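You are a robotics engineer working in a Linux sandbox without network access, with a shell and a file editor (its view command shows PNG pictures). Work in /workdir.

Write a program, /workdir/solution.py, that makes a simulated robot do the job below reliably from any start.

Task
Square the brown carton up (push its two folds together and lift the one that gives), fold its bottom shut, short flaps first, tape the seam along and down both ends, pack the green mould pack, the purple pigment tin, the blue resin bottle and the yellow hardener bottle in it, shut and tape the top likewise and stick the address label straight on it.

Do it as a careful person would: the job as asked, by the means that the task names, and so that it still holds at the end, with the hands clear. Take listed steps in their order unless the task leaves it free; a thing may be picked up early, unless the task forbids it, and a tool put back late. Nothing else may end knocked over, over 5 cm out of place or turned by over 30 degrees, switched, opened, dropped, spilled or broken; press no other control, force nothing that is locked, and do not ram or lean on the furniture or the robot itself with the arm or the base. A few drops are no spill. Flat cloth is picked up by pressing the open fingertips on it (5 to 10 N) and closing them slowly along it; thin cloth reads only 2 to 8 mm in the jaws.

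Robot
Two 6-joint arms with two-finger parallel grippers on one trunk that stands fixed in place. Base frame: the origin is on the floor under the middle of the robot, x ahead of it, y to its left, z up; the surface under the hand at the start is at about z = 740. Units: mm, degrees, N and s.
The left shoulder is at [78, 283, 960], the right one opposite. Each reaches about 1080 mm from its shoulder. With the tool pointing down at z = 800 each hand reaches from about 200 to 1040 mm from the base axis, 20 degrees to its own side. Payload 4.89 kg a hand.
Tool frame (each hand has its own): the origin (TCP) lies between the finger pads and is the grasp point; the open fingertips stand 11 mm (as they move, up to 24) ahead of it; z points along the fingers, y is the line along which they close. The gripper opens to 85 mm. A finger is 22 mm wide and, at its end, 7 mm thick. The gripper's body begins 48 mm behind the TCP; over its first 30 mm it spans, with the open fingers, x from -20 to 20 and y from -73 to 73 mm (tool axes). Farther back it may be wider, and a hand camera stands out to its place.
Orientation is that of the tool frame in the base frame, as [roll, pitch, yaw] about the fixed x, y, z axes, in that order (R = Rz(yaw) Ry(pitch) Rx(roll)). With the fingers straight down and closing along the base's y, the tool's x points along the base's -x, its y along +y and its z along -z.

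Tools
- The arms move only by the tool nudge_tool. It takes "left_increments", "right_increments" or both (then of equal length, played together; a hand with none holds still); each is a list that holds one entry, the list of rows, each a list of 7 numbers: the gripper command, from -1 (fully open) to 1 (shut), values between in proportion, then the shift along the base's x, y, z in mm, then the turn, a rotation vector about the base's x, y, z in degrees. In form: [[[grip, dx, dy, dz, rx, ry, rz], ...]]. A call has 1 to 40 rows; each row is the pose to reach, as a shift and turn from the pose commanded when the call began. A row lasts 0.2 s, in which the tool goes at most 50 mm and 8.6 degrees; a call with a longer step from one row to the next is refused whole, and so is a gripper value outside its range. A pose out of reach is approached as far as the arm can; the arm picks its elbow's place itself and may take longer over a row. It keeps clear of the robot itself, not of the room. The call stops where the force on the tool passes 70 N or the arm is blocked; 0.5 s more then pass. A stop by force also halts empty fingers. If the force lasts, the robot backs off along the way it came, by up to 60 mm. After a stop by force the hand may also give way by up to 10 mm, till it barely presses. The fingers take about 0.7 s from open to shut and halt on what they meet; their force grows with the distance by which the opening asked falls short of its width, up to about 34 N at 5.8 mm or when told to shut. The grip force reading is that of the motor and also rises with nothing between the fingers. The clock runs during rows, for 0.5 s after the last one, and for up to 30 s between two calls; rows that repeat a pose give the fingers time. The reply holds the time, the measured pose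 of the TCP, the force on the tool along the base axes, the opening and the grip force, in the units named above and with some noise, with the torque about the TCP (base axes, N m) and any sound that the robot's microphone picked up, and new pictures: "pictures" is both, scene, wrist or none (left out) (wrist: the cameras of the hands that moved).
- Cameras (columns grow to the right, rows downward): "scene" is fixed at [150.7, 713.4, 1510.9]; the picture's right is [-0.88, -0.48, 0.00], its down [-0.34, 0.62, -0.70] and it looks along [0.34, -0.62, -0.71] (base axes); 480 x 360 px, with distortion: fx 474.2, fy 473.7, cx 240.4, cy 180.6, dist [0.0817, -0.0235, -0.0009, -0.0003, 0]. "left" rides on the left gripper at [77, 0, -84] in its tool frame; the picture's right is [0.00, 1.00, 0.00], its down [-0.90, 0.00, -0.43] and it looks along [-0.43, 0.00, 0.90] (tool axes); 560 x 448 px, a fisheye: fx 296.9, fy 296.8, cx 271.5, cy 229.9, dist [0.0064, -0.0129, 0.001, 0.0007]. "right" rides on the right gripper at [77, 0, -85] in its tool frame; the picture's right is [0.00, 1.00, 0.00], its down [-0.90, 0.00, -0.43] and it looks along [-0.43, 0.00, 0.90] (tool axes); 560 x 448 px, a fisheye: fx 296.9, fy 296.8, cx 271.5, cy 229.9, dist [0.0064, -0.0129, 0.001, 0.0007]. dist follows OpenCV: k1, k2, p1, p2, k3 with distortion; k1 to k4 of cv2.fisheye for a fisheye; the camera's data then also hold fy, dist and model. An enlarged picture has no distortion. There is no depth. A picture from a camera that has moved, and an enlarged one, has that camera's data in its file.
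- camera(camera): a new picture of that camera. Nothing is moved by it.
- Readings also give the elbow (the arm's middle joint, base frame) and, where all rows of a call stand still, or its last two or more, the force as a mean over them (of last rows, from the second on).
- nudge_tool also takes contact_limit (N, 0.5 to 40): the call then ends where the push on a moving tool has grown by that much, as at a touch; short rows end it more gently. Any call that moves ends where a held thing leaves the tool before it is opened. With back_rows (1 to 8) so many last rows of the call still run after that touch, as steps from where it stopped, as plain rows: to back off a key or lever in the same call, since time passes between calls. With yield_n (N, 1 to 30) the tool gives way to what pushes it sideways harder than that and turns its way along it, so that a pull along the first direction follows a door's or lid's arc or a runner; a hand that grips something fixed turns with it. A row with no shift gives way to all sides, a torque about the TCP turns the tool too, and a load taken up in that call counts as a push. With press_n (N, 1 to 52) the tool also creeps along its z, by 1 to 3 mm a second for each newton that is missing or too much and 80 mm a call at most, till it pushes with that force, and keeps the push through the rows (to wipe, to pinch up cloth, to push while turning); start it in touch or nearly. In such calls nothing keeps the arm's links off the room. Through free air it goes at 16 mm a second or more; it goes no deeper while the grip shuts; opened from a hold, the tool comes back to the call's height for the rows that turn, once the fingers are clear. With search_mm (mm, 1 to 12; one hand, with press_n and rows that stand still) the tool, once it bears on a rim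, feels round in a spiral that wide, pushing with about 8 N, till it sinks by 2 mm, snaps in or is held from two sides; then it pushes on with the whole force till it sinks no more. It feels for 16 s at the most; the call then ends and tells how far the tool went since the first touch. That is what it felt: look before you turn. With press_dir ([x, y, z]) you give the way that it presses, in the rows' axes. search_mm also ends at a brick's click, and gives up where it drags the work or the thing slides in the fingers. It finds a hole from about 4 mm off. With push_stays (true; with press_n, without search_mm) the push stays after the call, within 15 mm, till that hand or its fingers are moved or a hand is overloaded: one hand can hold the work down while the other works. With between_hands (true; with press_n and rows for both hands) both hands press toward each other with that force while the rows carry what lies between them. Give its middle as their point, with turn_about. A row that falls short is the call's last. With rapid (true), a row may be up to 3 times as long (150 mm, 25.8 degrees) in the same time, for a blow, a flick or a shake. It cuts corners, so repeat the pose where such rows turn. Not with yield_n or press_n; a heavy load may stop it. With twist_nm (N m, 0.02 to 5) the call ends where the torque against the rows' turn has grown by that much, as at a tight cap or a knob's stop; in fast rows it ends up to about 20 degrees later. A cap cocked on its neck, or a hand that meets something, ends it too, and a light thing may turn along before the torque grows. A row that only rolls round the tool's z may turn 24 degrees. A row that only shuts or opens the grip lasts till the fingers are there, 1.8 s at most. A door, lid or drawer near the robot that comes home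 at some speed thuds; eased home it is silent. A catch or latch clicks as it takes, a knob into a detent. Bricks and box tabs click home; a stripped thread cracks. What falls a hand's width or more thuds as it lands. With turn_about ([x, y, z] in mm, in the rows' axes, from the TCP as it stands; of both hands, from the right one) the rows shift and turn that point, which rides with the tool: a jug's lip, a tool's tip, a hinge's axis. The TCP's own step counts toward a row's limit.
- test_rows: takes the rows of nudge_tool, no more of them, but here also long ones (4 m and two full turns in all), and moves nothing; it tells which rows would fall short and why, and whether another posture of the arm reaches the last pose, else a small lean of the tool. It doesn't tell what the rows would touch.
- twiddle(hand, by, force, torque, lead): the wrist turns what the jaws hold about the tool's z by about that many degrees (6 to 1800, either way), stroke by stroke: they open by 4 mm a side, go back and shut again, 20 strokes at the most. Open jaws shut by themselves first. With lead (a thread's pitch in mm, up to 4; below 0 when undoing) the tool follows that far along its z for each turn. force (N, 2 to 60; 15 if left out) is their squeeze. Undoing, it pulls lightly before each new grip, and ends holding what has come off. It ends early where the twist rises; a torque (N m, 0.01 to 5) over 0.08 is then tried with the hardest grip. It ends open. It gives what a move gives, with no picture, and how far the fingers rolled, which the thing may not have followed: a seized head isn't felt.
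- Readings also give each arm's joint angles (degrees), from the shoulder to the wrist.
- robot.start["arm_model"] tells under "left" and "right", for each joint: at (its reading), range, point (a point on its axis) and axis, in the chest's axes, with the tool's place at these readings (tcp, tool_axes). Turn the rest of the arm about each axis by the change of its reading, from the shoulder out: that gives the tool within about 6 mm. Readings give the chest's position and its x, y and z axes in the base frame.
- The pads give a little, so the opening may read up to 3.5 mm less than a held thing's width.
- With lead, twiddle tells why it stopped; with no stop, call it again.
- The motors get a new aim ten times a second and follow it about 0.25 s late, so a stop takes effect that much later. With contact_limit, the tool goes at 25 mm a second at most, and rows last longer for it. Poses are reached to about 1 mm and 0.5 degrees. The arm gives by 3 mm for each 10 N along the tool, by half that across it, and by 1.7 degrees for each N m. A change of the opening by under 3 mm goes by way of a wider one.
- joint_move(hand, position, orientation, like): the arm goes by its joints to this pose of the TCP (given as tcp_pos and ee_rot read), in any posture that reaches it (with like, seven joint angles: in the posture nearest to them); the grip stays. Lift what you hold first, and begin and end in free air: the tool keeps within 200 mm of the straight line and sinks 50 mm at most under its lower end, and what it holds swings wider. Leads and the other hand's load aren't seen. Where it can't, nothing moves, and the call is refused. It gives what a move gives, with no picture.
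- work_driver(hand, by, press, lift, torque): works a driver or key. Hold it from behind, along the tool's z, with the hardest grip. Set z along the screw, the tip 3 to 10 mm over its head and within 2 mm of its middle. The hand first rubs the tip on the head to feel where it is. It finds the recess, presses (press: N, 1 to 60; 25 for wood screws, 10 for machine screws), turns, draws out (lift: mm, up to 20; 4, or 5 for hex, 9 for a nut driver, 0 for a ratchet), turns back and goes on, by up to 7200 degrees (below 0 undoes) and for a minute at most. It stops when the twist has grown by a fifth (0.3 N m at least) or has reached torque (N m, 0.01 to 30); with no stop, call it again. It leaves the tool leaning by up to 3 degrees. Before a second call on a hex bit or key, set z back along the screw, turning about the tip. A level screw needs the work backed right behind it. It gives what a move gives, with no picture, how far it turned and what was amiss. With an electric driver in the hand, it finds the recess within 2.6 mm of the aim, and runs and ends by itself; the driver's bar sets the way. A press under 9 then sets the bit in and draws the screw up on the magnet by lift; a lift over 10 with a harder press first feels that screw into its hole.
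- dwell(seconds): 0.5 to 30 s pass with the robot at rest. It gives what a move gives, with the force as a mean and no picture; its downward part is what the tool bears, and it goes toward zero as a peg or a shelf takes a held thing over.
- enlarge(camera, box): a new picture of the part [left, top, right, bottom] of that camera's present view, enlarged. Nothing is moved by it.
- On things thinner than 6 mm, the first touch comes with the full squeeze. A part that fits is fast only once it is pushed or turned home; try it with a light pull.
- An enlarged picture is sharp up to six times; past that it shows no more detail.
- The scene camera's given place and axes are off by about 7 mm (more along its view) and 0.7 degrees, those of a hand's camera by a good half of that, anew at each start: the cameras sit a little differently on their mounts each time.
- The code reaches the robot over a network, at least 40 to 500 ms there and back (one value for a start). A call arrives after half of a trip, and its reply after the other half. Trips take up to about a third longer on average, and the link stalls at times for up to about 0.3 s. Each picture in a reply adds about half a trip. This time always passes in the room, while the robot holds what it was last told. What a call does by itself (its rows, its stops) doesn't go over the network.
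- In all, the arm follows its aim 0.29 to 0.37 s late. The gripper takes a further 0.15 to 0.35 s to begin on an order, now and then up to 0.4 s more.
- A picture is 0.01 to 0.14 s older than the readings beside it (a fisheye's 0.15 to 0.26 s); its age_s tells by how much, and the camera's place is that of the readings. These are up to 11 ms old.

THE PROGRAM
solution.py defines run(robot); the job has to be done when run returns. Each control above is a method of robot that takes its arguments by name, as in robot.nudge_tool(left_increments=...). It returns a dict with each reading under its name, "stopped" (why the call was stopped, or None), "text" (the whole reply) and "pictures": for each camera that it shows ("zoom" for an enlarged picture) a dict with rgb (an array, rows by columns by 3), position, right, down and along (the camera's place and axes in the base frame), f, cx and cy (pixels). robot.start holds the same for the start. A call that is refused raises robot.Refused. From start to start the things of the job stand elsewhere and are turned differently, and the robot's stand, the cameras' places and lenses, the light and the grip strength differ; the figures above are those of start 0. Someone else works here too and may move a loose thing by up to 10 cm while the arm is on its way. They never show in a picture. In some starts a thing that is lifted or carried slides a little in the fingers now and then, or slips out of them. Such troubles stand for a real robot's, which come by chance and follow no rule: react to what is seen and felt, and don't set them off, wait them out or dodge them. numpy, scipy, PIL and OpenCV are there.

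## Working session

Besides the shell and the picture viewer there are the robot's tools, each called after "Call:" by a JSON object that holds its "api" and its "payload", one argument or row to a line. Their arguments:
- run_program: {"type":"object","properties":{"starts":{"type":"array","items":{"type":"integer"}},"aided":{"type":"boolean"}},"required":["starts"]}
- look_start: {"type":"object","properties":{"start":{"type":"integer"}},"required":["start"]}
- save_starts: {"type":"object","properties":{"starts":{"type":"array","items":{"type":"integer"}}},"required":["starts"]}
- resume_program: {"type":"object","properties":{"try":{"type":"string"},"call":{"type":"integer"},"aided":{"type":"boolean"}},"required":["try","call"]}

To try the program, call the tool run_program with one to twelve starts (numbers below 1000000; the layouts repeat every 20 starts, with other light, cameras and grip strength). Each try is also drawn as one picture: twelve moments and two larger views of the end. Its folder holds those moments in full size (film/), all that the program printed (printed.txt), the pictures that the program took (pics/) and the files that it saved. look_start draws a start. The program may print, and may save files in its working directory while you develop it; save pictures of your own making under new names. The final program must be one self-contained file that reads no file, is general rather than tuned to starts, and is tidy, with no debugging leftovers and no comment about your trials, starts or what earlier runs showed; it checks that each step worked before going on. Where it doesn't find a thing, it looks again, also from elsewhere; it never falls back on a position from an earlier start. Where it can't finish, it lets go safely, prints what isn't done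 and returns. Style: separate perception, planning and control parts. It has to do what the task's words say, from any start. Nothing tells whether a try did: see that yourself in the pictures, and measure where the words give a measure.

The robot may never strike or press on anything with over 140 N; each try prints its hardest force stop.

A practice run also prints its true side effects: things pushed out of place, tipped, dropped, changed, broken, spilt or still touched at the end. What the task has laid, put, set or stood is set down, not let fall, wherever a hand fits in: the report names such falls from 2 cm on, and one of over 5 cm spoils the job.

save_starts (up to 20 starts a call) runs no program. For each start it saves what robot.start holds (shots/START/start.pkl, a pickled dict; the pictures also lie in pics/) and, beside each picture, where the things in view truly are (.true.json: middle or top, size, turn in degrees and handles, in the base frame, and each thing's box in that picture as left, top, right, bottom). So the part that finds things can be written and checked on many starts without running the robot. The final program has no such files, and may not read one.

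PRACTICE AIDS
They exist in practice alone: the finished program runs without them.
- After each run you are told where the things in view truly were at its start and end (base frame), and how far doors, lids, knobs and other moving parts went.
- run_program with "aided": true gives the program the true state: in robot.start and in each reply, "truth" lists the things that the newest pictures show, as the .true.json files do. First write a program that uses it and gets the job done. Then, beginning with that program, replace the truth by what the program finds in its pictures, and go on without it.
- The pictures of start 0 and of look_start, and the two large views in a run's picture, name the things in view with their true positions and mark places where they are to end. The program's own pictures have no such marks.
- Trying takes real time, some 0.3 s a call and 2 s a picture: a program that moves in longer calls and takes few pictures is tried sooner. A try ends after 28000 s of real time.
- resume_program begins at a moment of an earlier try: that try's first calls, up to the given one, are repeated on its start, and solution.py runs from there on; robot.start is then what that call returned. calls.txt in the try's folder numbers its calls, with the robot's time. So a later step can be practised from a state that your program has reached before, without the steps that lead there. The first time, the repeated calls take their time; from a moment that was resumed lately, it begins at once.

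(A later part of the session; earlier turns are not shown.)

View /workdir/v/a.png

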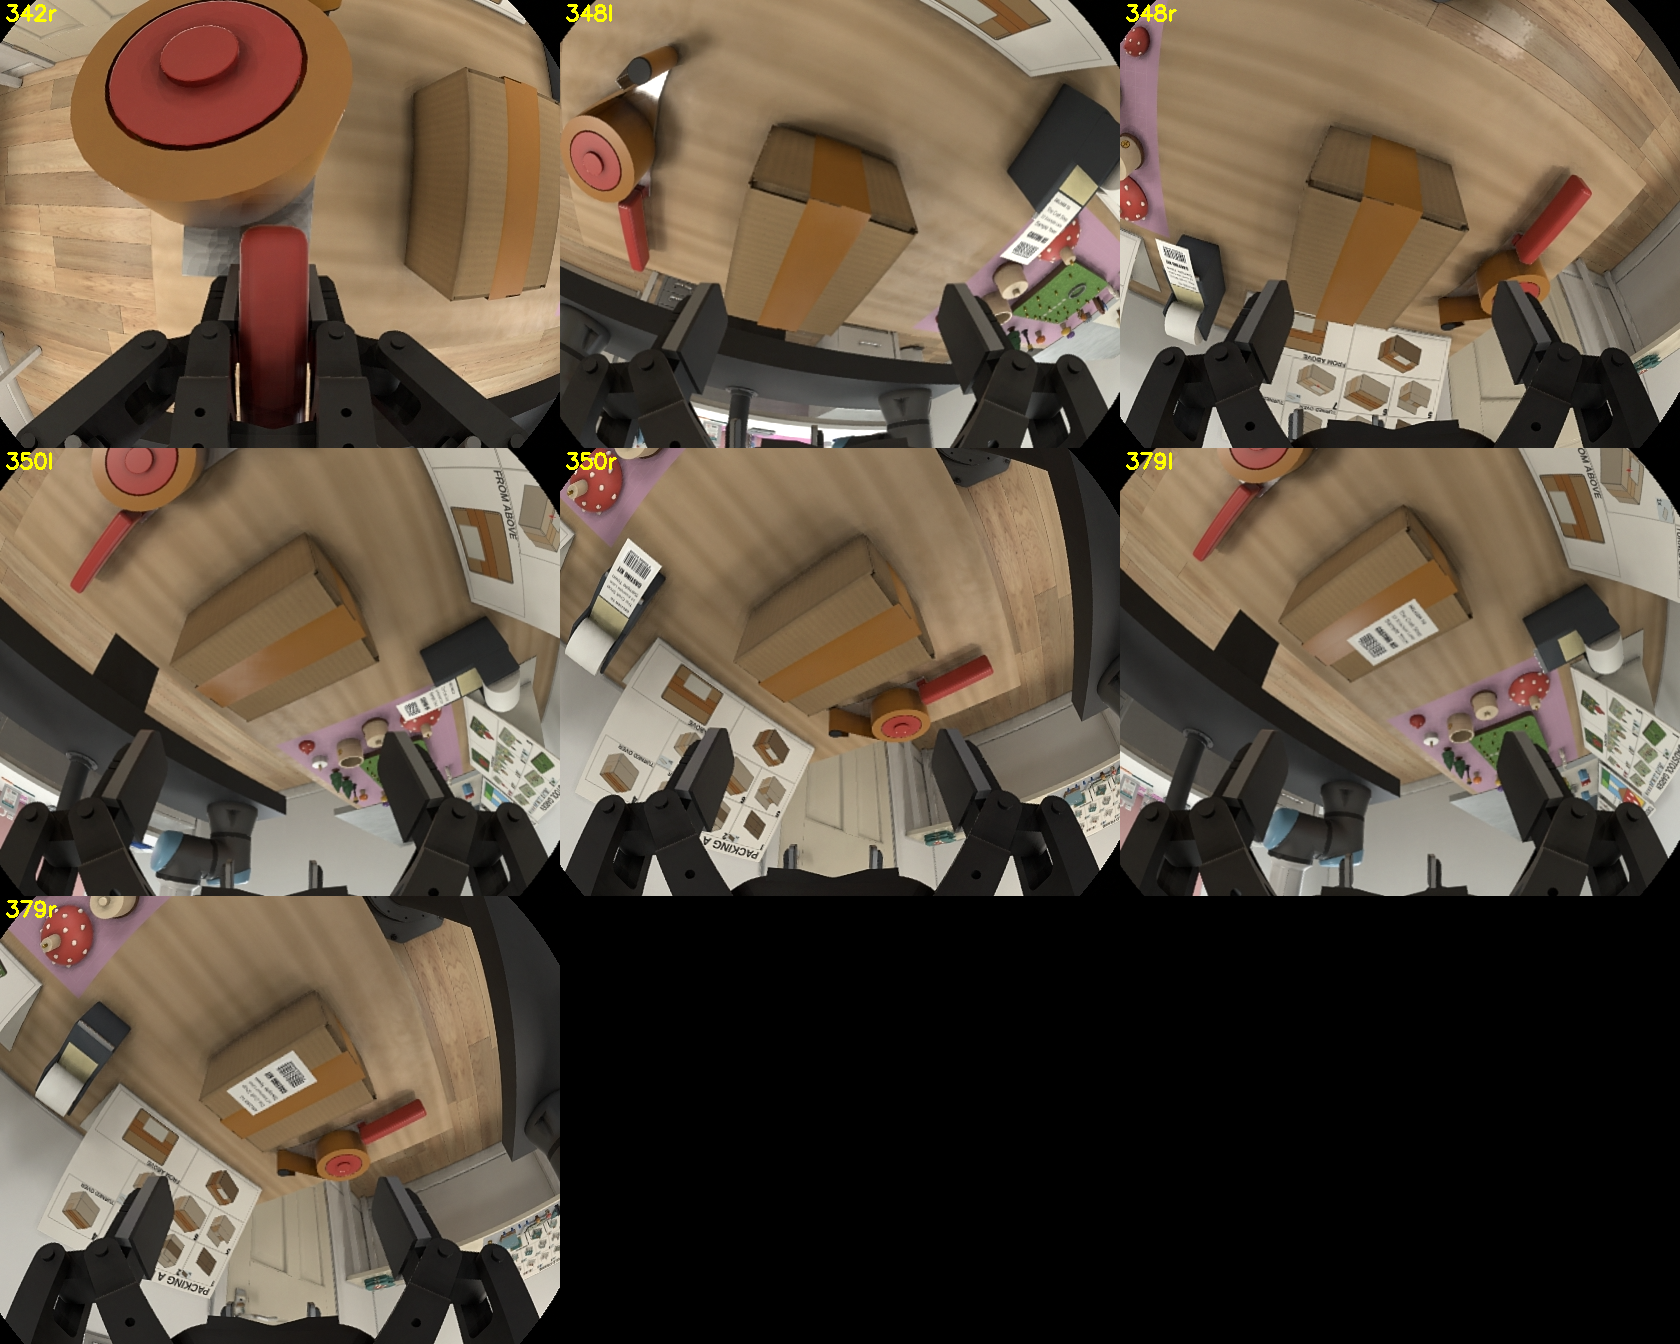

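```bash
cd /workdir; ls; wc -l base.py eyes.py plan.py work.py dev.py fake.py; cat base.py
```

```text
__pycache__
base.py
dev.py
e1.py
ed.py
eyes.py
fake.py
lg.sh
m.py
old
pics
plan.py
runs
shots
sn.py
solution.py
start0
sv.py
t1.py
t2.py
t3.py
tb.py
v
work.py
   500 base.py
   619 eyes.py
   703 plan.py
   723 work.py
   113 dev.py
    57 fake.py
  2715 total
"""Makes up, packs, tapes and labels a carton with two arms.

The parts, in order: geometry and shapes, perception, planning, control.
Lengths are in mm, angles in degrees and forces in N.
"""
import contextlib
import functools
import itertools
import re

import cv2
import numpy as np
from scipy import ndimage
from scipy.optimize import least_squares
from scipy.spatial import ConvexHull

# ================================================================ geometry

HANDS = ("left", "right")
SIDE = {"left": 1, "right": -1}
OTHER = {"left": "right", "right": "left"}
X, Y, Z = np.eye(3)
TABLE = 740.0


class Failed(Exception):
    """A step cannot be finished."""


def require(condition, complaint):
    if not condition:
        raise Failed(complaint)


def vec(*values):
    return np.array(values, float)


def dot(a, b):
    return (a * b).sum(-1)


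def norm(v):
    return np.sqrt(dot(v, v))


def unit(v):
    return v / (norm(v)[..., None] + 1e-12)


def sin(degrees):
    return np.sin(np.radians(degrees))


def cos(degrees):
    return np.cos(np.radians(degrees))


def wrap(degrees, period=360):
    return (degrees + period / 2) % period - period / 2


def heading(v):
    return np.degrees(np.arctan2(v[..., 1], v[..., 0]))


def level(angle):
    return np.stack([cos(angle), sin(angle), np.zeros_like(angle)], -1)


def turn(vector):
    return cv2.Rodrigues(np.radians(vector))[0]


def rotvec(matrix):
    return np.degrees(cv2.Rodrigues(matrix)[0][:, 0])


def rx(degrees):
    return turn(X * degrees)


def ry(degrees):
    return turn(Y * degrees)


def rz(degrees):
    return turn(Z * degrees)


DOWN = ry(180)


def leaning(tilt):
    """Fingers down and leaning toward -x, with the camera toward +x."""
    return ry(tilt) @ rz(180) @ DOWN


class Frame:
    """A rigid pose. `@` chains frames or maps points out of the frame; `+` and `-` shift it."""

    def __init__(self, p=(0, 0, 0), R=np.eye(3)):
        self.p, self.R = np.array(p, float), R

    def __matmul__(self, other):
        if isinstance(other, Frame):
            return Frame(self.p + self.R @ other.p, self.R @ other.R)
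        return self.p + np.asarray(other, float) @ self.R.T

    def __add__(self, shift):
        return Frame(self.p + shift, self.R)

    def __sub__(self, shift):
        return Frame(self.p - shift, self.R)

    def inverse(self):
        return Frame(-self.R.T @ self.p, self.R.T)

    def turned(self, yaw):
        return Frame(self.p, self.R @ rz(yaw))

    def toward(self, other, part):
        return Frame(self.p + (other.p - self.p) * part, turn(rotvec(other.R @ self.R.T) * part) @ self.R)

    def apart(self, other):
        return norm(other.p - self.p), norm(rotvec(other.R @ self.R.T))

    @property
    def yaw(self):
        return heading(self.R[:, 0])


def on_table(x, y, yaw=0.0, z=TABLE):
    return Frame((x, y, z), rz(yaw))


def moved(pose, move):
    """A pose shifted and turned (x, y, yaw) on the table."""
    return Frame(pose.p + (*move[:2], 0), rz(move[2]) @ pose.R)


def ring(radius, x=0, y=0, count=12):
    return vec(x, y, 0) + radius * level(np.arange(count) * 360 / count)


def patch(xs, ys, z=0.0):
    return np.array([(x, y, z) for x in xs for y in ys], float)


def best_of(options, score, enough=np.inf, patience=np.inf):
    """The option with the highest score, with that score.

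    The search ends at one that scores enough; after `patience` options half of that is enough."""
    top, choice = -np.inf, None
    for count, option in enumerate(options):
        value = score(option)
        if value > top:
            top, choice = value, option
        if top >= enough / (1 + min(count / patience, 1)):
            break
    return choice, top


class Block:
    """A box about a frame's origin, with its upright edges rounded by `blunt`."""

    def __init__(self, frame, size, blunt=0):
        self.frame, self.half, self.blunt = frame, np.array(size, float) / 2, blunt

    def distance(self, points):
        over = np.abs((points - self.frame.p) @ self.frame.R) - self.half
        flat = over[..., :2] + self.blunt
        over = np.stack([norm(np.maximum(flat, 0)) + np.minimum(flat.max(-1), 0) - self.blunt, over[..., 2]], -1)
        return norm(np.maximum(over, 0)) + np.minimum(over.max(-1), 0)

    def top(self):
        return self.corners()[:, 2].max()

    def corners(self):
        return self.frame @ (self.half * list(itertools.product((-1, 1), repeat=3)))

    def balls(self, radius=12):
        """Balls (x, y, z, radius) along the edges."""
        radius = min(radius, self.half.min())
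        axes = [np.linspace(radius - h, h - radius, int((h - radius) / 14) + 2) for h in self.half]
        grid = np.stack(np.meshgrid(*axes), -1).reshape(-1, 3)
        grid = np.unique(grid[(np.abs(grid) > self.half - radius - 0.1).sum(1) >= 2], axis=0)
        return np.column_stack([self.frame @ grid, np.full(len(grid), radius)])


def carried(frame, balls):
    return np.column_stack([frame @ balls[:, :3], balls[:, 3]])


# ================================================================ the robot's shape

UPPER_ARM, FOREARM, ARM_OFFSET, WRIST_LINK, WRIST_TO_TCP = 425.0, 392.0, 134.0, 100.0, 242.1
JOINT_LOW, JOINT_HIGH = vec(-165, -90, 12, -60, 8, -172), vec(165, 107, 158, 267, 168, 172)
COLUMN = {hand: vec(60, 420 * SIDE[hand], 960) for hand in HANDS}
TRUNK = Block(Frame((20, 0, 600)), (320, 1100, 410))
LINK_BALLS = (3, 4, 9, 4, 11, 3, 4, 5)
EYE = Frame((77, 0, -85), ry(-25.5) @ rz(90))


def tool_pose(reply, hand):
    roll, pitch, yaw = reply[hand + "_ee_rot"]
    return Frame(reply[hand + "_tcp_pos"], rz(yaw) @ ry(pitch) @ rx(roll))


def joints_for(hand, p, R):
    """Joint angles of the elbow-up posture for tool poses (any number at once)."""
    side, z = SIDE[hand], R[..., 2]
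    wrist = p - WRIST_TO_TCP * z - COLUMN[hand]
    swing = heading(wrist) + side * np.degrees(np.arcsin(np.clip(ARM_OFFSET / norm(wrist[..., :2]), -1, 1)))
    ahead, normal = level(swing), level(swing + 90)
    link = unit(np.cross(z, normal))
    end = wrist - WRIST_LINK * link
    u, v = dot(end, ahead), end[..., 2]
    bend = np.degrees(np.arccos(np.clip((u * u + v * v - UPPER_ARM ** 2 - FOREARM ** 2) / (2 * UPPER_ARM * FOREARM), -1, 1)))
    lean = np.degrees(np.arctan2(u, v) - np.arctan2(FOREARM * sin(bend), UPPER_ARM + FOREARM * cos(bend)))
    pitch = wrap(lean + bend - 14 - np.degrees(np.arctan2(dot(link, ahead), link[..., 2]))) + 104
    yaw = 90 + side * np.degrees(np.arctan2(dot(z, normal), dot(z, np.cross(normal, link))))
    roll = side * np.degrees(np.arctan2(dot(np.cross(link, R[..., 0]), z), -dot(link, R[..., 0])))
    return np.stack([-side * swing, lean, bend, pitch, yaw, roll], -1)


def arm_at(hand, q):
    """Tool position, tool axes and the arm's links (start, end, radius) for joint angles."""
    side = SIDE[hand]
    ahead, normal = level(-side * q[..., 0]), level(90 - side * q[..., 0])

    def along(angle):
        return ahead * sin(angle)[..., None] + Z * cos(angle)[..., None]

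    base, inward = COLUMN[hand] + 0 * ahead, -side * normal
    elbow = base + UPPER_ARM * along(q[..., 1])
    end = elbow + FOREARM * along(q[..., 1] + q[..., 2])
    link = along(q[..., 1] + q[..., 2] - q[..., 3] + 90)
    wrist = end + ARM_OFFSET * inward + WRIST_LINK * link
    z = np.cross(normal, link) * sin(q[..., 4:5]) + inward * cos(q[..., 4:5])
    x = -link * cos(q[..., 5:6]) + side * np.cross(z, link) * sin(q[..., 5:6])
    links = [(base - 160 * Z, base + 10 * Z, 62), (base, base + 148 * inward, 62),
             (base + 138 * inward, elbow + 138 * inward, 52), (elbow + 148 * inward, elbow + 7 * inward, 60),
             (elbow + 7 * inward, end + 7 * inward, 42), (end - 8 * inward, end + 70 * inward, 42),
             (wrist - 125 * link, wrist - 50 * link, 46), (wrist - 25 * z, wrist + 100 * z, 43)]
    return wrist + WRIST_TO_TCP * z, np.stack([x, np.cross(z, x), z], -1), links


def tip_reach(opening):
    """How far the fingertips stand ahead of the TCP."""
    return np.sqrt(57.15 ** 2 - (opening / 2 - 4.9) ** 2) - 33


def gripper_balls(opening):
    """The gripper's body, camera and fingers as balls in the tool frame."""
    tip, half = tip_reach(opening), opening / 2
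    balls = [(0, 0, -80, 32), (0, 0, -110, 38), (87, 0, -98, 21), (58, 0, -112, 14), (-47, 0, -110, 19)]
    for s in (1, -1):
        balls += [(x, s * (half + 4), tip - z, 6) for x in (-5, 5) for z in (6, 17, 28)]
        balls += [(0, s * (half + 9), tip - 42, 15), (0, s * (half * 0.7 + 24), tip - 60, 19), (0, s * (44 + half * 0.22), -62, 19)]
    return np.array(balls, float)


def fingertip(point, R, opening, edge=0):
    """Tool pose that puts the fingertips (edge 1 or -1: their edge toward or away from the camera) at a point."""
    return Frame(point - R @ vec(11 * edge, 0, tip_reach(opening)), R)


def ball_gap(a, b):
    """Least gap between two sets of balls, moment by moment."""
    squares = dot(a[..., :3], a[..., :3])[:, :, None] + dot(b[..., :3], b[..., :3])[:, None] - 2 * a[..., :3] @ b[..., :3].swapaxes(1, 2)
    return (np.sqrt(np.maximum(squares, 0)) - a[:, :, None, 3] - b[:, None, :, 3]).min()


class Sweep:
    """One arm along a series of tool poses, as balls."""

    def __init__(self, hand, poses, opening, load=None):
        p, R = np.array([pose.p for pose in poses]), np.array([pose.R for pose in poses])
        self.q = joints_for(hand, p, R)
        arm = [np.concatenate([a + (b - a) * t, np.full((len(p), 1), r)], -1)
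               for (a, b, r), count in zip(arm_at(hand, self.q)[2], LINK_BALLS) for t in np.linspace(0, 1, count)]
        tool = gripper_balls(opening) if load is None else np.vstack([gripper_balls(opening), load])
        tool = np.concatenate([p[:, None] + np.einsum("nij,kj->nki", R, tool[:, :3]),
                               np.broadcast_to(tool[:, 3:], (len(p), len(tool), 1))], -1)
        self.balls = np.concatenate([np.stack(arm, 1), tool], 1)

    def links(self, first, last=None):
        return self.balls[:, sum(LINK_BALLS[:first]):last and sum(LINK_BALLS[:last])]

    def ease(self):
        """Margin to the joint limits, the arm's own links, the trunk and the table, on the scale of a gap in mm."""
        if np.abs(np.diff(self.q, axis=0)).max(initial=0) > 100:
            return -1000.0
        body = self.links(3)[:, :sum(LINK_BALLS[3:]) + 5]
        return min(5 * np.minimum(self.q - JOINT_LOW, JOINT_HIGH - self.q).min(), 2 * (ball_gap(self.links(0, 3), self.links(6)) - 24),
                   ball_gap(self.links(4, 5), self.links(8)) - 10, self.gap([TRUNK]), (body[..., 2] - body[..., 3]).min() - TABLE)

    def gap(self, obstacles):
        return balls_to(self.links(3), obstacles)


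def balls_to(balls, obstacles, far=100.0):
    """Least gap between balls and obstacles, up to `far`."""
    balls = balls.reshape(-1, 4)
    bottoms = balls[:, 2] - balls[:, 3]
    for obstacle in sorted(obstacles, key=lambda obstacle: obstacle.top):
        low = balls[bottoms < obstacle.top + far]
        far = min(far, (obstacle.distance(low[:, :3]) - low[:, 3]).min(initial=far))
    return far


# ================================================================ the things' shapes


class Item:
    """One of the goods. Its frame lies under its foot, with z along it.

    It is held `depth` below its top with the fingers tilted, and may lean on its way to its place on the carton's floor."""

    def __init__(self, name, colour, width, height, depth, tilt, place, lean=0, square=False, cap=0):
        self.name, self.colour, self.width, self.height, self.square, self.cap = name, colour, width, height, square, cap
        self.depth, self.tilt, self.place, self.lean = depth, tilt, place, lean

    def __str__(self):
        return self.name

    def middle(self, foot):
        return foot @ (Z * self.height / 2)

    def block(self, foot):
        return Block(Frame(self.middle(foot), foot.R), (self.width, self.width, self.height), 0 if self.square else self.width / 2)

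    def balls(self, foot):
        if self.square:
            return self.block(foot).balls()
        ends = min(self.width, self.height) / 2
        return carried(foot, np.array([(0, 0, z, self.width / 2) for z in np.linspace(ends, self.height - ends, 3)]))

    def lying(self, x, y, yaw, base=TABLE):
        """Its frame as it lies on its side with its middle over a point."""
        return Frame((x, y, base + self.width / 2), rz(yaw) @ rx(-90)) @ Frame(-Z * self.height / 2)


def stands(foot):
    return foot.R[2, 2] > 0.9


# The tall goods stand where the short flaps pass them as they are creased.
GOODS = (Item("green mould pack", "green", 55, 42, 21, 17, (0, -37), square=True),
         Item("purple pigment tin", "purple", 41, 32, 19, 8, (-60, 12), lean=21),
         Item("blue resin bottle", "blue", 38, 80, 40, 12, (-11, 45), cap=12),
         Item("yellow hardener bottle", "yellow", 31, 70, 35, 5, (14, 11), cap=12))

BOARD, FLAP = 3.5, 65.0
HALF, HINGE = (95.0, 65.0), (47.0, 51.0)  # of the short and the long walls: distance from the middle, height of the hinges
SHORT, LONG = 0, 1
END, TOP, FLOOR = HALF[SHORT] + BOARD, 53.0, -46.0
OPEN, FOLDED, SHUT, SPLAYED = (0, 0, 0, 0), (86, 42, 86, 42), (90, 90, 90, 90), (0, -58, 0, -58)


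class Carton:
    """The erected carton: x along its seam, z toward the end that is being worked on.

    Walls and flaps count round from +x; a flap's angle counts inward from upright."""

    def __init__(self, frame, upper=OPEN, lower=OPEN, skew=0.0):
        self.frame, self.upper, self.lower, self.skew = frame, vec(*upper), vec(*lower), skew

    def changed(self, **changes):
        return Carton(**{**vars(self), **changes})

    def with_flaps(self, kind, angle):
        return self.changed(upper=np.where(np.arange(4) % 2 == kind, angle, self.upper))

    def reversed(self):
        """The same carton, described from its other end."""
        return Carton(self.frame @ Frame(R=rx(180)), self.lower[[0, 3, 2, 1]], self.upper[[0, 3, 2, 1]], -self.skew)

    def forward(self):
        """The same carton, described with x away from the robot."""
        if self.frame.R[0, 0] >= 0:
            return self
        return Carton(self.frame.turned(180), np.roll(self.upper, 2), np.roll(self.lower, 2), self.skew)

    def wall(self, k):
        """Frame in the middle of a wall's inner face, with x outward."""
        across = HALF[LONG] * vec(sin(self.skew), cos(self.skew), 0)
        middle = (HALF[SHORT] * X, across)[k % 2] * (1 if k < 2 else -1)
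        return self.frame @ Frame(middle, rz(90 * k - self.skew * (k % 2 == SHORT)))

    def flap(self, k, end=1):
        hinge = self.wall(k) @ Frame(Z * end * HINGE[k % 2], ry(-end * (self.upper if end > 0 else self.lower)[k]))
        return Block(hinge @ Frame((BOARD / 2, 0, end * FLAP / 2)), (BOARD, 2 * HALF[1 - k % 2] - 4, FLAP))

    def walls(self):
        return [Block(self.wall(k) @ Frame(X * BOARD / 2), (BOARD, 2 * HALF[1 - k % 2] + BOARD, 2 * HINGE[k % 2])) for k in range(4)]

    def panels(self):
        return self.walls() + [self.flap(k, end) for end in (1, -1) for k in range(4)]

    def hull(self, panels=None):
        corners = self.frame.inverse() @ np.vstack([panel.corners() for panel in panels or self.panels()])
        return Block(self.frame @ Frame((corners.min(0) + corners.max(0)) / 2), np.ptp(corners, axis=0))

    def blocks(self):
        """The carton as an obstacle: its upper flaps and its body, which is hollow while it stands wide open."""
        panels = self.panels()
        return panels[:8] if self.gapes else [self.hull(panels[:4] + panels[8:]), *panels[4:8]]

    @property
    def gapes(self):
        return self.upper[LONG] < -20

    def set_down(self):
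        """The same carton at the height at which it rests on the table."""
        return self.changed(frame=self.frame + Z * (TABLE - self.hull().corners()[:, 2].min()))


# The flat carton's frame lies under its middle, with x toward its top and y toward the fold that stays down.
STAYING_FOLD, RISING_FOLD = 157.0, -163.0


def flat_block(flat):
    return Block(flat @ Frame((0, (STAYING_FOLD + RISING_FOLD) / 2, 6)), (232, STAYING_FOLD - RISING_FOLD, 12))


# The gun's frame lies in its middle, with x toward its head and z along the roll's axle.
GUN_HEIGHT, GUN_WEIGHT, HUB_RADIUS, HUB_FACE = 29.0, vec(0, 0, -4.0), 35.6, 25.0
USUAL_GRIP = Frame((-55.5, -17.5, -6.5), leaning(-34))
HANDLE, ROLL, ROLLER, ROLLER_RADIUS = vec(-48, -18, 0), vec(36.5, 8, 0), vec(141.5, -51, 0), 12.0
GUN_BALLS = np.vstack([[(*ROLL + 30 * level(angle), 27) for angle in range(0, 360, 40)], [(x, -18, 0, 16) for x in range(-140, -20, 22)],
                       [(141, -51, z, 13) for z in (-16, 0, 16)], [(100, -35, z, 22) for z in (-8, 8)]])


def gun_blocks(gun):
    return [Block(gun @ Frame(ROLL), (109, 109, 50), 54.5), Block(gun @ Frame(ROLL), (36, 36, 60), 18),
            Block(gun @ Frame((-90, -18, 0)), (126, 22, 36)), Block(gun @ Frame((105, -30, 0), rz(-30)), (104, 56, 58), 14)]


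# The label's frame lies on the table under its middle, with x toward the feeder; the leaflet's at its foot, with x to the back.
LABEL_HEIGHT, LABEL_PART = 75.0, 100 / 3


def feeder_blocks(label):
    return [Block(label @ Frame((80, 0, 37)), (140, 72, 74)), Block(label @ Frame((100, 0, 68)), (100, 72, 136))]


def label_block(label):
    return Block(label @ Frame(Z * LABEL_HEIGHT), (100, 54, 6))


def leaflet_blocks(leaflet):
    """The leaning board, and the wall behind it."""
    return [Block(leaflet @ Frame((104, 0, 132), ry(36)), (14, 424, 330)), Block(leaflet @ Frame((305, 0, 500)), (200, 3000, 1000))]


class Bench:
    """What is known of the table and of the things on it."""

    def __init__(self, fixed, table, flat, gun, label, goods):
        self.fixed, self.table, self.flat, self.gun, self.label, self.goods = fixed, table, flat, gun, label, goods
        self.carton, self.taken, self.packed = None, set(), set()

    def pose(self, thing):
        """Where a thing is: one of the goods, or "carton", "gun" or "label"."""
        return {**self.goods, "carton": self.carton.frame if self.carton else self.flat, "gun": self.gun, "label": self.label}[thing]

    def put(self, thing, pose):
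        if thing in GOODS:
            self.goods[thing] = pose
        elif thing == "carton" and self.carton:
            self.goods.update({item: pose @ self.carton.frame.inverse() @ foot for item, foot in self.goods.items() if self.inside(item)})
            self.carton = self.carton.changed(frame=pose)
        else:
            setattr(self, "flat" if thing == "carton" else thing, pose)

    def floors(self, point):
        """The heights on which a thing may rest at a point: the table's, or else those of the open carton's floor and of the goods on it."""
        if self.carton and self.carton.gapes and (np.abs(self.carton.frame.inverse() @ point)[:2] < HALF).all():
            return [self.carton.frame.p[2] + FLOOR + rise for rise in (-2, 18, 38)]
        return [TABLE]

    def inside(self, item):
        return self.floors(item.middle(self.goods[item]))[0] > TABLE

    def movable(self, *leaving):
        """The goods that could be moved aside, but for some."""
        return [item for item in GOODS if item not in (*leaving, *self.taken) and not self.inside(item)]

    def obstacles(self, *without):
        things = {item: [item.block(foot)] for item, foot in self.goods.items()}
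        things.update(gun=gun_blocks(self.gun), label=[label_block(self.label)],
                      carton=self.carton.blocks() if self.carton else [flat_block(self.flat)])
        return self.fixed + [block for name, blocks in things.items() if name not in {*without, *self.taken} for block in blocks]

    def supports(self, points):
        """Whether points lie over the part of the table that is known to be there."""
        return (points[..., :2] @ self.table[:, :2].T + self.table[:, 2]).max() <= 0
```

```bash
cd /workdir; sed -n 1,480p work.py
```

```text
from eyes import *
from plan import *

# ================================================================ control: the arms


class Lost(Failed):
    """What a hand held has left it."""


class Arms:
    """Keeps track of what both hands were told and of what they hold, and moves them."""

    def __init__(self, robot):
        self.robot, self.reply = robot, robot.start
        self.aim = {hand: self.pose(hand) for hand in HANDS}
        self.openings, self.loads, self.held, self.heard = {hand: 85.0 for hand in HANDS}, {}, {}, ""

    def pose(self, hand):
        return tool_pose(self.reply, hand)

    def force(self, hand):
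        return vec(*self.reply.get(hand + "_mean force", self.reply[hand + "_ft_force"]))

    def width(self, hand):
        return self.reply[hand + "_opening"]

    def free(self):
        return [hand for hand in HANDS if hand not in self.loads]

    def row(self, hand, pose):
        aim = self.aim[hand]
        grip = np.clip(1 - self.openings[hand] / 42.5, -1, 1)
        return [float(value) for value in (grip, *(pose.p - aim.p), *rotvec(pose.R @ aim.R.T))]

    def follow(self, paths, speed=200.0, spin=38.0, hold=0, openings=None, **options):
        """Goes through waypoints and stands still for `hold` rows. Returns why the robot stopped early, or None."""
        def rows_through(paths):
            dense = densify({hand: [self.aim[hand], *path] for hand, path in paths.items()}, speed * 0.2, spin * 0.2)
            return {hand: path[1:] for hand, path in dense.items()}

        self.openings.update(openings or {})
        rows = rows_through({hand: path + path[-1:] * hold for hand, path in paths.items()})
        while any(rows.values()):
            increments = {hand + "_increments": [[self.row(hand, pose) for pose in path[:40]]] for hand, path in rows.items()}
            self.reply = self.robot.nudge_tool(**increments, **options)
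            self.heard += self.reply.get("heard") or ""
            stop = self.reply["stopped"] or ("out of reach" if "out of reach" in self.reply["text"] else None)
            self.aim.update({hand: self.pose(hand) if stop else path[:40][-1] for hand, path in rows.items()})
            left = re.search(r"row (\d+) \((\w+) hand\): the held thing left", stop or "")
            for hand in list(self.loads):
                if left and left[2] == hand or self.width(hand) < self.held[hand] - 12:
                    del self.loads[hand]
                    raise Lost(f"it slipped out of the {hand} hand")
            if stop and not left:
                return stop
            rows = rows_through({hand: path[int(left[1]) - 1:] for hand, path in rows.items()}) if left else {hand: path[40:] for hand, path in rows.items()}
        return None

    def move(self, paths, **options):
        """As follow, where nothing should stop the hands."""
        stop = self.follow(paths, **options)
        require(not stop, f"a move was stopped ({stop})")

    def shift(self, hand, by, **options):
        self.move({hand: [self.aim[hand] + by]}, **options)

    def touch(self, hand, by, limit=3):
        """Moves slowly until the hand meets something."""
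        require(self.follow({hand: [self.aim[hand] + by]}, speed=15, contact_limit=limit), "a hand met nothing where it should")

    def press(self, hand, force):
        """Sets the force with which a hand that rests on something bears down."""
        for _ in range(4):
            missing = force - self.force(hand)[2]
            if abs(missing) < 2.5:
                break
            self.shift(hand, -np.clip(0.3 * missing, -3, 3) * Z, hold=3)

    def grip(self, hand, opening):
        self.move({hand: [self.aim[hand]]}, openings={hand: opening}, hold=3)

    def take(self, hand, balls):
        """Notes that a shut hand holds a thing of some shape."""
        self.loads[hand], self.held[hand] = balls, self.width(hand)

    def release(self, hand, opening):
        del self.loads[hand]
        self.grip(hand, opening)

    def let_go(self):
        """Lowers what the hands still hold until it rests, and lifts them clear."""
        for hand in list(self.loads):
            with contextlib.suppress(Lost):
                self.follow({hand: [self.aim[hand] + (TABLE - self.aim[hand].p[2]) * Z]}, contact_limit=4)
                self.release(hand, self.width(hand) + 14)
        self.follow({hand: [pose + max(1060 - pose.p[2], 0) * Z] for hand, pose in self.aim.items()}, contact_limit=15)

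    def wait(self, seconds):
        self.reply = self.robot.dwell(seconds=seconds)

    def settle(self, hands, **options):
        """Lets hands come to rest, and draws the record of the free ones' aims toward where they are."""
        self.move({hand: [self.aim[hand]] for hand in hands}, **options)
        for hand in set(hands) & set(self.free()):
            aim, pose = self.aim[hand], self.pose(hand)
            self.aim[hand] = aim.toward(pose, 1.0 if aim.apart(pose)[0] > 4 else 0.4)
        return self.reply

    def travel(self, goals, obstacles, openings=None):
        """Brings hands to poses through free air."""
        openings = {hand: width for hand, width in (openings or {}).items() if hand not in self.loads}
        widths = {hand: min(85, max(self.width(hand), openings.get(hand, 0))) for hand in HANDS}
        goals = {hand: goal for hand, goal in goals.items() if max(goal.apart(self.aim[hand])) > 0.01}
        for way in plan_trip(self.aim, goals, widths, self.loads, obstacles) if goals else []:
            self.move(way, speed=240, spin=42, openings={hand: openings[hand] for hand in way if hand in openings})


class Roller:
    """Rolls the held gun over the carton with set forces, allowing for the give of the arm and of the jaws."""

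    TWIST = 4.3e-5  # radians for each N mm

    def __init__(self, arms, carton, grip):
        self.arms, self.carton, self.grip, self.offset = arms, carton, grip, np.zeros(3)

    def give(self, pose, force):
        gun = pose @ self.grip.inverse()
        lever, along, total = gun @ ROLLER - pose.p, pose.R[:, 2], force + GUN_WEIGHT
        torque = np.cross(lever, force) + np.cross(gun @ ROLL - pose.p, GUN_WEIGHT)
        return 0.15 * (total + dot(total, along) * along) + self.TWIST * np.cross(torque, lever)

    def normal(self, slope):
        return self.carton.frame.R @ vec(sin(slope), 0, cos(slope))

    def pose(self, x, z, tilt, slope, force):
        pose = gun_pose(self.carton, x, z, tilt) @ self.grip + self.offset
        return pose - self.give(pose, force * self.normal(slope))

    def roll(self, stations, hold=0):
        self.arms.move({"right": [self.pose(*station) for station in stations]}, speed=25, spin=20, hold=hold)

    def bear(self, station, tolerance):
        """Rolls to a station and corrects the course until the force is within the tolerance."""
        normal, wanted = self.normal(station[3]), station[4]
        for _ in range(6):
            self.roll([station], hold=3)
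            pose, excess = self.arms.aim["right"], dot(self.arms.force("right") - GUN_WEIGHT, normal) - wanted
            self.offset = np.clip(self.offset + normal * excess * dot(self.give(pose, normal) - self.give(pose, 0 * normal), normal), -25, 25)
            if abs(excess) < tolerance * wanted:
                break

    def run_over(self, stations):
        for k, station in enumerate(stations):
            self.bear(station, 0.6 if k else 0.3)

    def cut(self, stations):
        """Tips the gun until its blade is heard to part the tape."""
        self.arms.heard = ""
        for station in stations + [(*station[:4], 2 * station[4]) for station in stations[1:]]:
            self.roll([station], hold=3)
            if "snap" in self.arms.heard:
                break


# ================================================================ control: looking about

DIAGONAL = {"left": 55, "right": -125}
OVERHEAD = [Block(Frame((800, 0, TABLE)), (700, 2000, 540))]


class Lookout:
    """Takes the hands' cameras to where they see things, and keeps the bench up to date."""

    def __init__(self, arms):
        self.arms, self.cameras, self.bench = arms, Cameras(), None

    def snap(self, hands):
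        return self.cameras.pictures(self.arms.settle(hands, pictures="wrist"), self.arms.loads)

    def survey(self):
        arms, replies = self.arms, [self.arms.reply]
        arms.move({hand: [Frame((*pose.p[:2], 1130), pose.R)] for hand, pose in arms.aim.items()})
        for shift in (vec(0, 0, 0), vec(-50, 60, 30)):
            for station in plan_survey(shift):
                arms.travel(station, OVERHEAD)
                replies.append(arms.settle(HANDS, pictures="wrist"))
            self.bench, missing = find_bench(self.cameras.learn(replies))
            if not missing:
                return self.bench
        raise Failed("no picture shows the " + " or the ".join(missing))

    def look_from(self, poses):
        self.arms.travel(poses, self.bench.obstacles(), dict.fromkeys(poses, 85))
        pictures = self.snap(poses)
        self.refresh(pictures)
        return pictures

    def look(self, target, bearings=DIAGONAL):
        """Pictures of a point from the free hands."""
        return self.look_from({hand: plan_look(hand, target, bearings[hand], self.bench.obstacles()) for hand in self.arms.free()})

    def search(self, target, find, name):
        """Looks at a point from one pair of sides after another until `find` has a result."""
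        for bearings in (DIAGONAL, {"left": 125, "right": -55}, {"left": 90, "right": -90}):
            found = find(self.look(target, bearings))
            if found is not None:
                return found
        raise Failed(f"no picture shows the {name}")

    def refresh(self, pictures):
        """Notes goods that have been moved."""
        for item in self.bench.movable():
            foot = self.bench.goods[item]
            found = find_item(pictures, item, around(foot.p, 120)) if stands(foot) else None
            if found is not None and norm(found.p - foot.p) > 8:
                self.bench.goods[item] = found

    def find(self, thing, pictures):
        """The pose that pictures show for a thing near its known place, or None."""
        bench, window = self.bench, around(self.bench.pose(thing).p, 120)
        if thing == "gun":
            return find_gun(pictures, window, bench.gun.yaw + np.arange(-60, 61, 6))
        if thing == "label":
            return find_label(pictures, window, bench.label.yaw + np.arange(-30, 31, 6))
        if thing in GOODS:
            return refind_item(pictures, thing, bench.goods[thing])
        if bench.carton is None:
            return find_flat(pictures, window)
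        carton, score = place_carton(pictures, bench.carton, 24, 9)
        if score < CARTON_SEEN:
            carton, score = place_carton(pictures, place_carton(pictures, bench.carton, 120, 36)[0], 12, 4)
        return carton.frame if score >= CARTON_SEEN else None

    def find_anywhere(self, thing, pictures):
        """As find, but what can be dropped may have fallen over, turned round or rolled away."""
        window = around(self.bench.pose(thing).p, 280)
        if thing in GOODS:
            return find_fallen(pictures, thing, window, self.bench.floors)
        return find_gun(pictures, window) if thing == "gun" else self.find(thing, pictures)

    def locate(self, thing):
        self.bench.put(thing, self.search(self.bench.pose(thing).p, lambda pictures: self.find_anywhere(thing, pictures), thing))

    def shift_seen(self, thing, pictures):
        """How far from its known place pictures show a thing; if that is little, it becomes its known place."""
        known, found = self.bench.pose(thing), self.find(thing, pictures)
        shift = np.inf if found is None else norm(found.p - known.p)
        if shift < 12:
            self.bench.put(thing, found)
        return shift

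    def in_place(self, thing, hands):
        """Whether a thing is still in its place, as seen from where the hands are."""
        found = self.find(thing, self.snap(hands))
        return found is not None and norm(found.p - self.bench.pose(thing).p) < 6

    def look_inside(self, hand):
        """Finds the open carton and the goods packed in it from where a hand is. Returns the goods that it does not see in their places."""
        pictures = self.snap([hand])
        frame = self.find("carton", pictures)
        if frame is None:
            self.locate("carton")
        else:
            self.bench.put("carton", frame)
        return [item for item in GOODS if item in self.bench.packed and self.shift_seen(item, pictures) >= 12]

    def taped(self):
        """The least taped share of the seam and its two ends."""
        bench = self.bench
        pictures = self.look_from(plan_end_looks(bench.carton, bench.obstacles()))

        def find(more):
            frame = self.find("carton", more)
            if frame is not None:
                bench.put("carton", frame)
                pictures.extend(more)
                shares = find_tape(pictures, bench.carton)
                return None if None in shares else min(shares)

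        return self.search(bench.carton.frame.p, find, "tape on the carton")

    def inspect(self, upper, walls):
        """Finds the standing carton and the angles of the flaps that were just moved."""
        def find(pictures):
            carton = self.bench.carton
            for _ in range(2):
                carton, score = place_carton(pictures, find_flaps(pictures, carton, walls), 15, 6)
            return carton if score >= CARTON_SEEN else None

        self.bench.carton = self.bench.carton.changed(upper=upper)
        self.bench.carton = self.search(self.bench.carton.frame.p, find, "carton")
        return self.bench.carton.upper[list(walls)]


# ================================================================ control: the job


class Job:
    def __init__(self, robot):
        self.arms = Arms(robot)
        self.lookout = Lookout(self.arms)
        self.bench = self.bottom_spot = self.top_spot = self.busy = None

    def steps(self):
        return [("find the things", self.prepare), ("square the carton up", self.square), ("stand it bottom up", self.stand_up),
                ("fold its bottom shut", self.shut), ("tape its bottom", self.tape), ("turn it over", self.turn_over), ("open its top wide", self.splay),
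                *((f"pack the {item}", functools.partial(self.pack, GOODS[:k + 1])) for k, item in enumerate(GOODS)),
                ("fold its top shut", self.shut), ("tape its top", self.tape), ("stick the label on", self.label)]

    def prepare(self):
        bench = self.bench = self.lookout.survey()
        self.bottom_spot, self.top_spot = plan_spots(bench)
        self.busy = Series(map(sparing, steps_before_packing(bench, self.bottom_spot, self.top_spot)))
        self.busy.append(plan_making_up(bench, plan_flat_place(bench), self.bottom_spot))
        self.clear(self.busy)
        obstacles = bench.obstacles("carton", *GOODS) + upright(self.top_spot, SPLAYED).blocks()
        for item in GOODS:
            if plan_packing_pick(item, bench.goods[item], obstacles).margin < TIGHT:
                self.park(item, self.busy)

    # ---------------------------------------------------------------- coming near

    def go_to(self, motion):
        """Brings hands to the start of a motion, and an idle one out of its way."""
        arms, obstacles = self.arms, self.bench.obstacles()
        goals = {hand: motion.start.get(hand) or plan_rest(hand, arms.aim[hand], motion, obstacles) for hand in HANDS}
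        arms.travel(goals, obstacles, motion.openings)

    def approach(self, thing, planner, *leaving):
        """Makes room for a motion on a thing and goes to its start; again if the thing has been moved meanwhile."""
        for _ in range(4):
            motion = sparing(lambda *without: planner(self.bench.obstacles(thing, *(self.bench.movable(*leaving) if without else ()))))
            require(motion.margin > 0, f"there is no room for the hands at the {thing}")
            self.clear(motion, thing, *leaving)
            self.go_to(motion)
            known = self.bench.pose(thing)
            if self.lookout.in_place(thing, motion.start):
                return motion
            self.lookout.locate(thing)
            if norm(self.bench.pose(thing).p - known.p) < 3:
                self.go_to(motion)
                return motion
        raise Failed(f"the {thing} does not stay in its place")

    def grasp(self, thing, planner, width, *leaving):
        """Shuts a hand on a thing of some width; after a miss, looks for it and tries again. Returns the motion."""
        arms, doubted = self.arms, False
        for _ in range(5):
            pick = self.approach(thing, planner, *leaving)
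            hand, known = pick.hand, self.bench.pose(thing)
            above, near, grasp = pick["down"][hand]
            if not arms.follow({hand: [near]}, hold=1) and (doubted or self.lookout.in_place(thing, [hand])):
                if not arms.follow({hand: [grasp]}, contact_limit=6):
                    arms.grip(hand, 0)
                    if abs(arms.width(hand) - width + 0.5) < 4:
                        return pick
                    arms.grip(hand, pick.openings[hand])
            arms.move({hand: [near, above]}, speed=150)
            self.lookout.locate(thing)
            doubted = norm(self.bench.pose(thing).p - known.p) < 3
        raise Failed(f"the fingers get no hold on the {thing}")

    def clear(self, plan, *leaving):
        """Moves aside the goods that stand in the way of a plan."""
        for item in self.bench.movable(*leaving):
            if balls_to(plan.balls, [item.block(self.bench.goods[item])]) < 8:
                self.park(item, Series([plan, self.busy]), *leaving)

    # ---------------------------------------------------------------- goods

    def set_down(self, item, put):
        """Lowers a held item and lets go of it, unless it meets something high above its place. Returns whether it did."""
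        arms, hand = self.arms, put.hand
        above, near, place = put["down"][hand]
        arms.move({hand: [near]}, speed=120)
        for rise, speed in ((14, 25), (-12, 15), (-12, 15)):
            arms.follow({hand: [place + rise * Z]}, speed=speed, contact_limit=3)
            if arms.force(hand)[2] > 2:
                break
        if arms.aim[hand].p[2] > place.p[2] + 22:
            arms.move({hand: [near, above]}, speed=100)
            return False
        arms.release(hand, item.width + 10)
        arms.move({hand: [arms.aim[hand] @ Frame(-(item.depth + 8) * Z), above]})
        self.bench.goods[item] = put.foot
        return True

    def transfer(self, item, pick, aim):
        """Lifts a grasped item and sets it down in the way that `aim` leads to. Returns False, and where it fell, if it slips."""
        arms, bench, hand = self.arms, self.bench, pick.hand
        arms.take(hand, carried(pick.grip.inverse(), item.block(Frame()).balls()))
        bench.taken.add(item)
        try:
            arms.move({hand: pick["down"][hand][1::-1]}, speed=150)
            require(any(self.set_down(item, aim()) for _ in range(3)), f"something is in the way of the {item}")
            return True
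        except Lost:
            bench.goods[item] = on_table(*arms.aim[hand].p[:2])
            arms.shift(hand, max(980 - arms.aim[hand].p[2], 0) * Z)
            self.lookout.locate(item)
            return False
        finally:
            bench.taken.remove(item)

    def park(self, item, busy, *leaving):
        """Stands an item on the table, out of the way of some motions."""
        bench = self.bench

        def aim():
            self.go_to(put)
            return put

        for _ in range(5):
            pick = self.grasp(item, lambda obstacles: plan_parking_pick(item, bench.goods[item], obstacles), item.width, item, *leaving)
            put = plan_parking(item, pick, bench, self.top_spot, busy)
            if self.transfer(item, pick, aim):
                if self.lookout.shift_seen(item, self.lookout.snap([pick.hand])) >= 12 or pick.tilt not in dict(STANDING_GRIPS):
                    self.lookout.locate(item)
                if stands(bench.goods[item]):
                    return
        raise Failed(f"the {item} cannot be stood aside")

    def stow(self, item):
        """Puts an item that stands within reach into the carton, and checks on all that is in it."""
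        bench, lookout = self.bench, self.lookout
        pick = self.grasp(item, lambda obstacles: plan_packing_pick(item, bench.goods[item], obstacles), item.width, item)

        def aim():
            for _ in range(3):
                put = plan_put(item, bench, pick.hand)
                self.go_to(put)
                lookout.look_inside(pick.hand)
                better = plan_put(item, bench, pick.hand)
                if max(better.start[pick.hand].apart(self.arms.aim[pick.hand])) < 15:
                    return better
            raise Failed("the carton does not stay in its place")

        if self.transfer(item, pick, aim):
            bench.packed.add(item)
        else:
            self.go_to(plan_put(item, bench, pick.hand))
        for other in lookout.look_inside(pick.hand):
            known = bench.goods[other]
            lookout.locate(other)
            if not stands(bench.goods[other]) or norm(bench.goods[other].p - known.p) > 15:
                bench.packed.remove(other)

    def pack(self, goods):
        """Sees to it that some goods are in the carton, upright and in their places as far as the fingers can reach them."""
        bench = self.bench
        for _ in range(10):
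            item = next((item for item in goods if item not in bench.packed), None)
            if item is None:
                bench.taken.update(GOODS if len(goods) == len(GOODS) else ())
                return
            foot, obstacles = bench.goods[item], bench.obstacles(item, *bench.movable())
            if stands(foot) and plan_packing_pick(item, foot, obstacles).margin > 3:
                self.stow(item)
            elif bench.inside(item) and plan_parking_pick(item, foot, obstacles).margin <= 0:
                bench.packed.add(item)
            else:
                self.park(item, self.busy)
        raise Failed(f"the {item} does not come to stand in the carton")

    # ---------------------------------------------------------------- making up the carton

    def drag(self, place):
        arms, bench = self.arms, self.bench
        motion = self.approach("carton", lambda obstacles: plan_drag(bench.flat, place, obstacles))
        hand = motion.hand
        arms.move(motion["down"])
        if arms.follow({hand: [arms.aim[hand] - 18 * Z]}, speed=15, contact_limit=3):
            arms.press(hand, 10)
            arms.move({hand: [Frame((*pose.p[:2], arms.aim[hand].p[2]), pose.R) for pose in motion["slide"][hand]]}, speed=50, spin=15, hold=1)
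            bench.flat = place
        arms.shift(hand, 110 * Z)
        self.lookout.locate("carton")

    def make_room_for_squaring(self):
```

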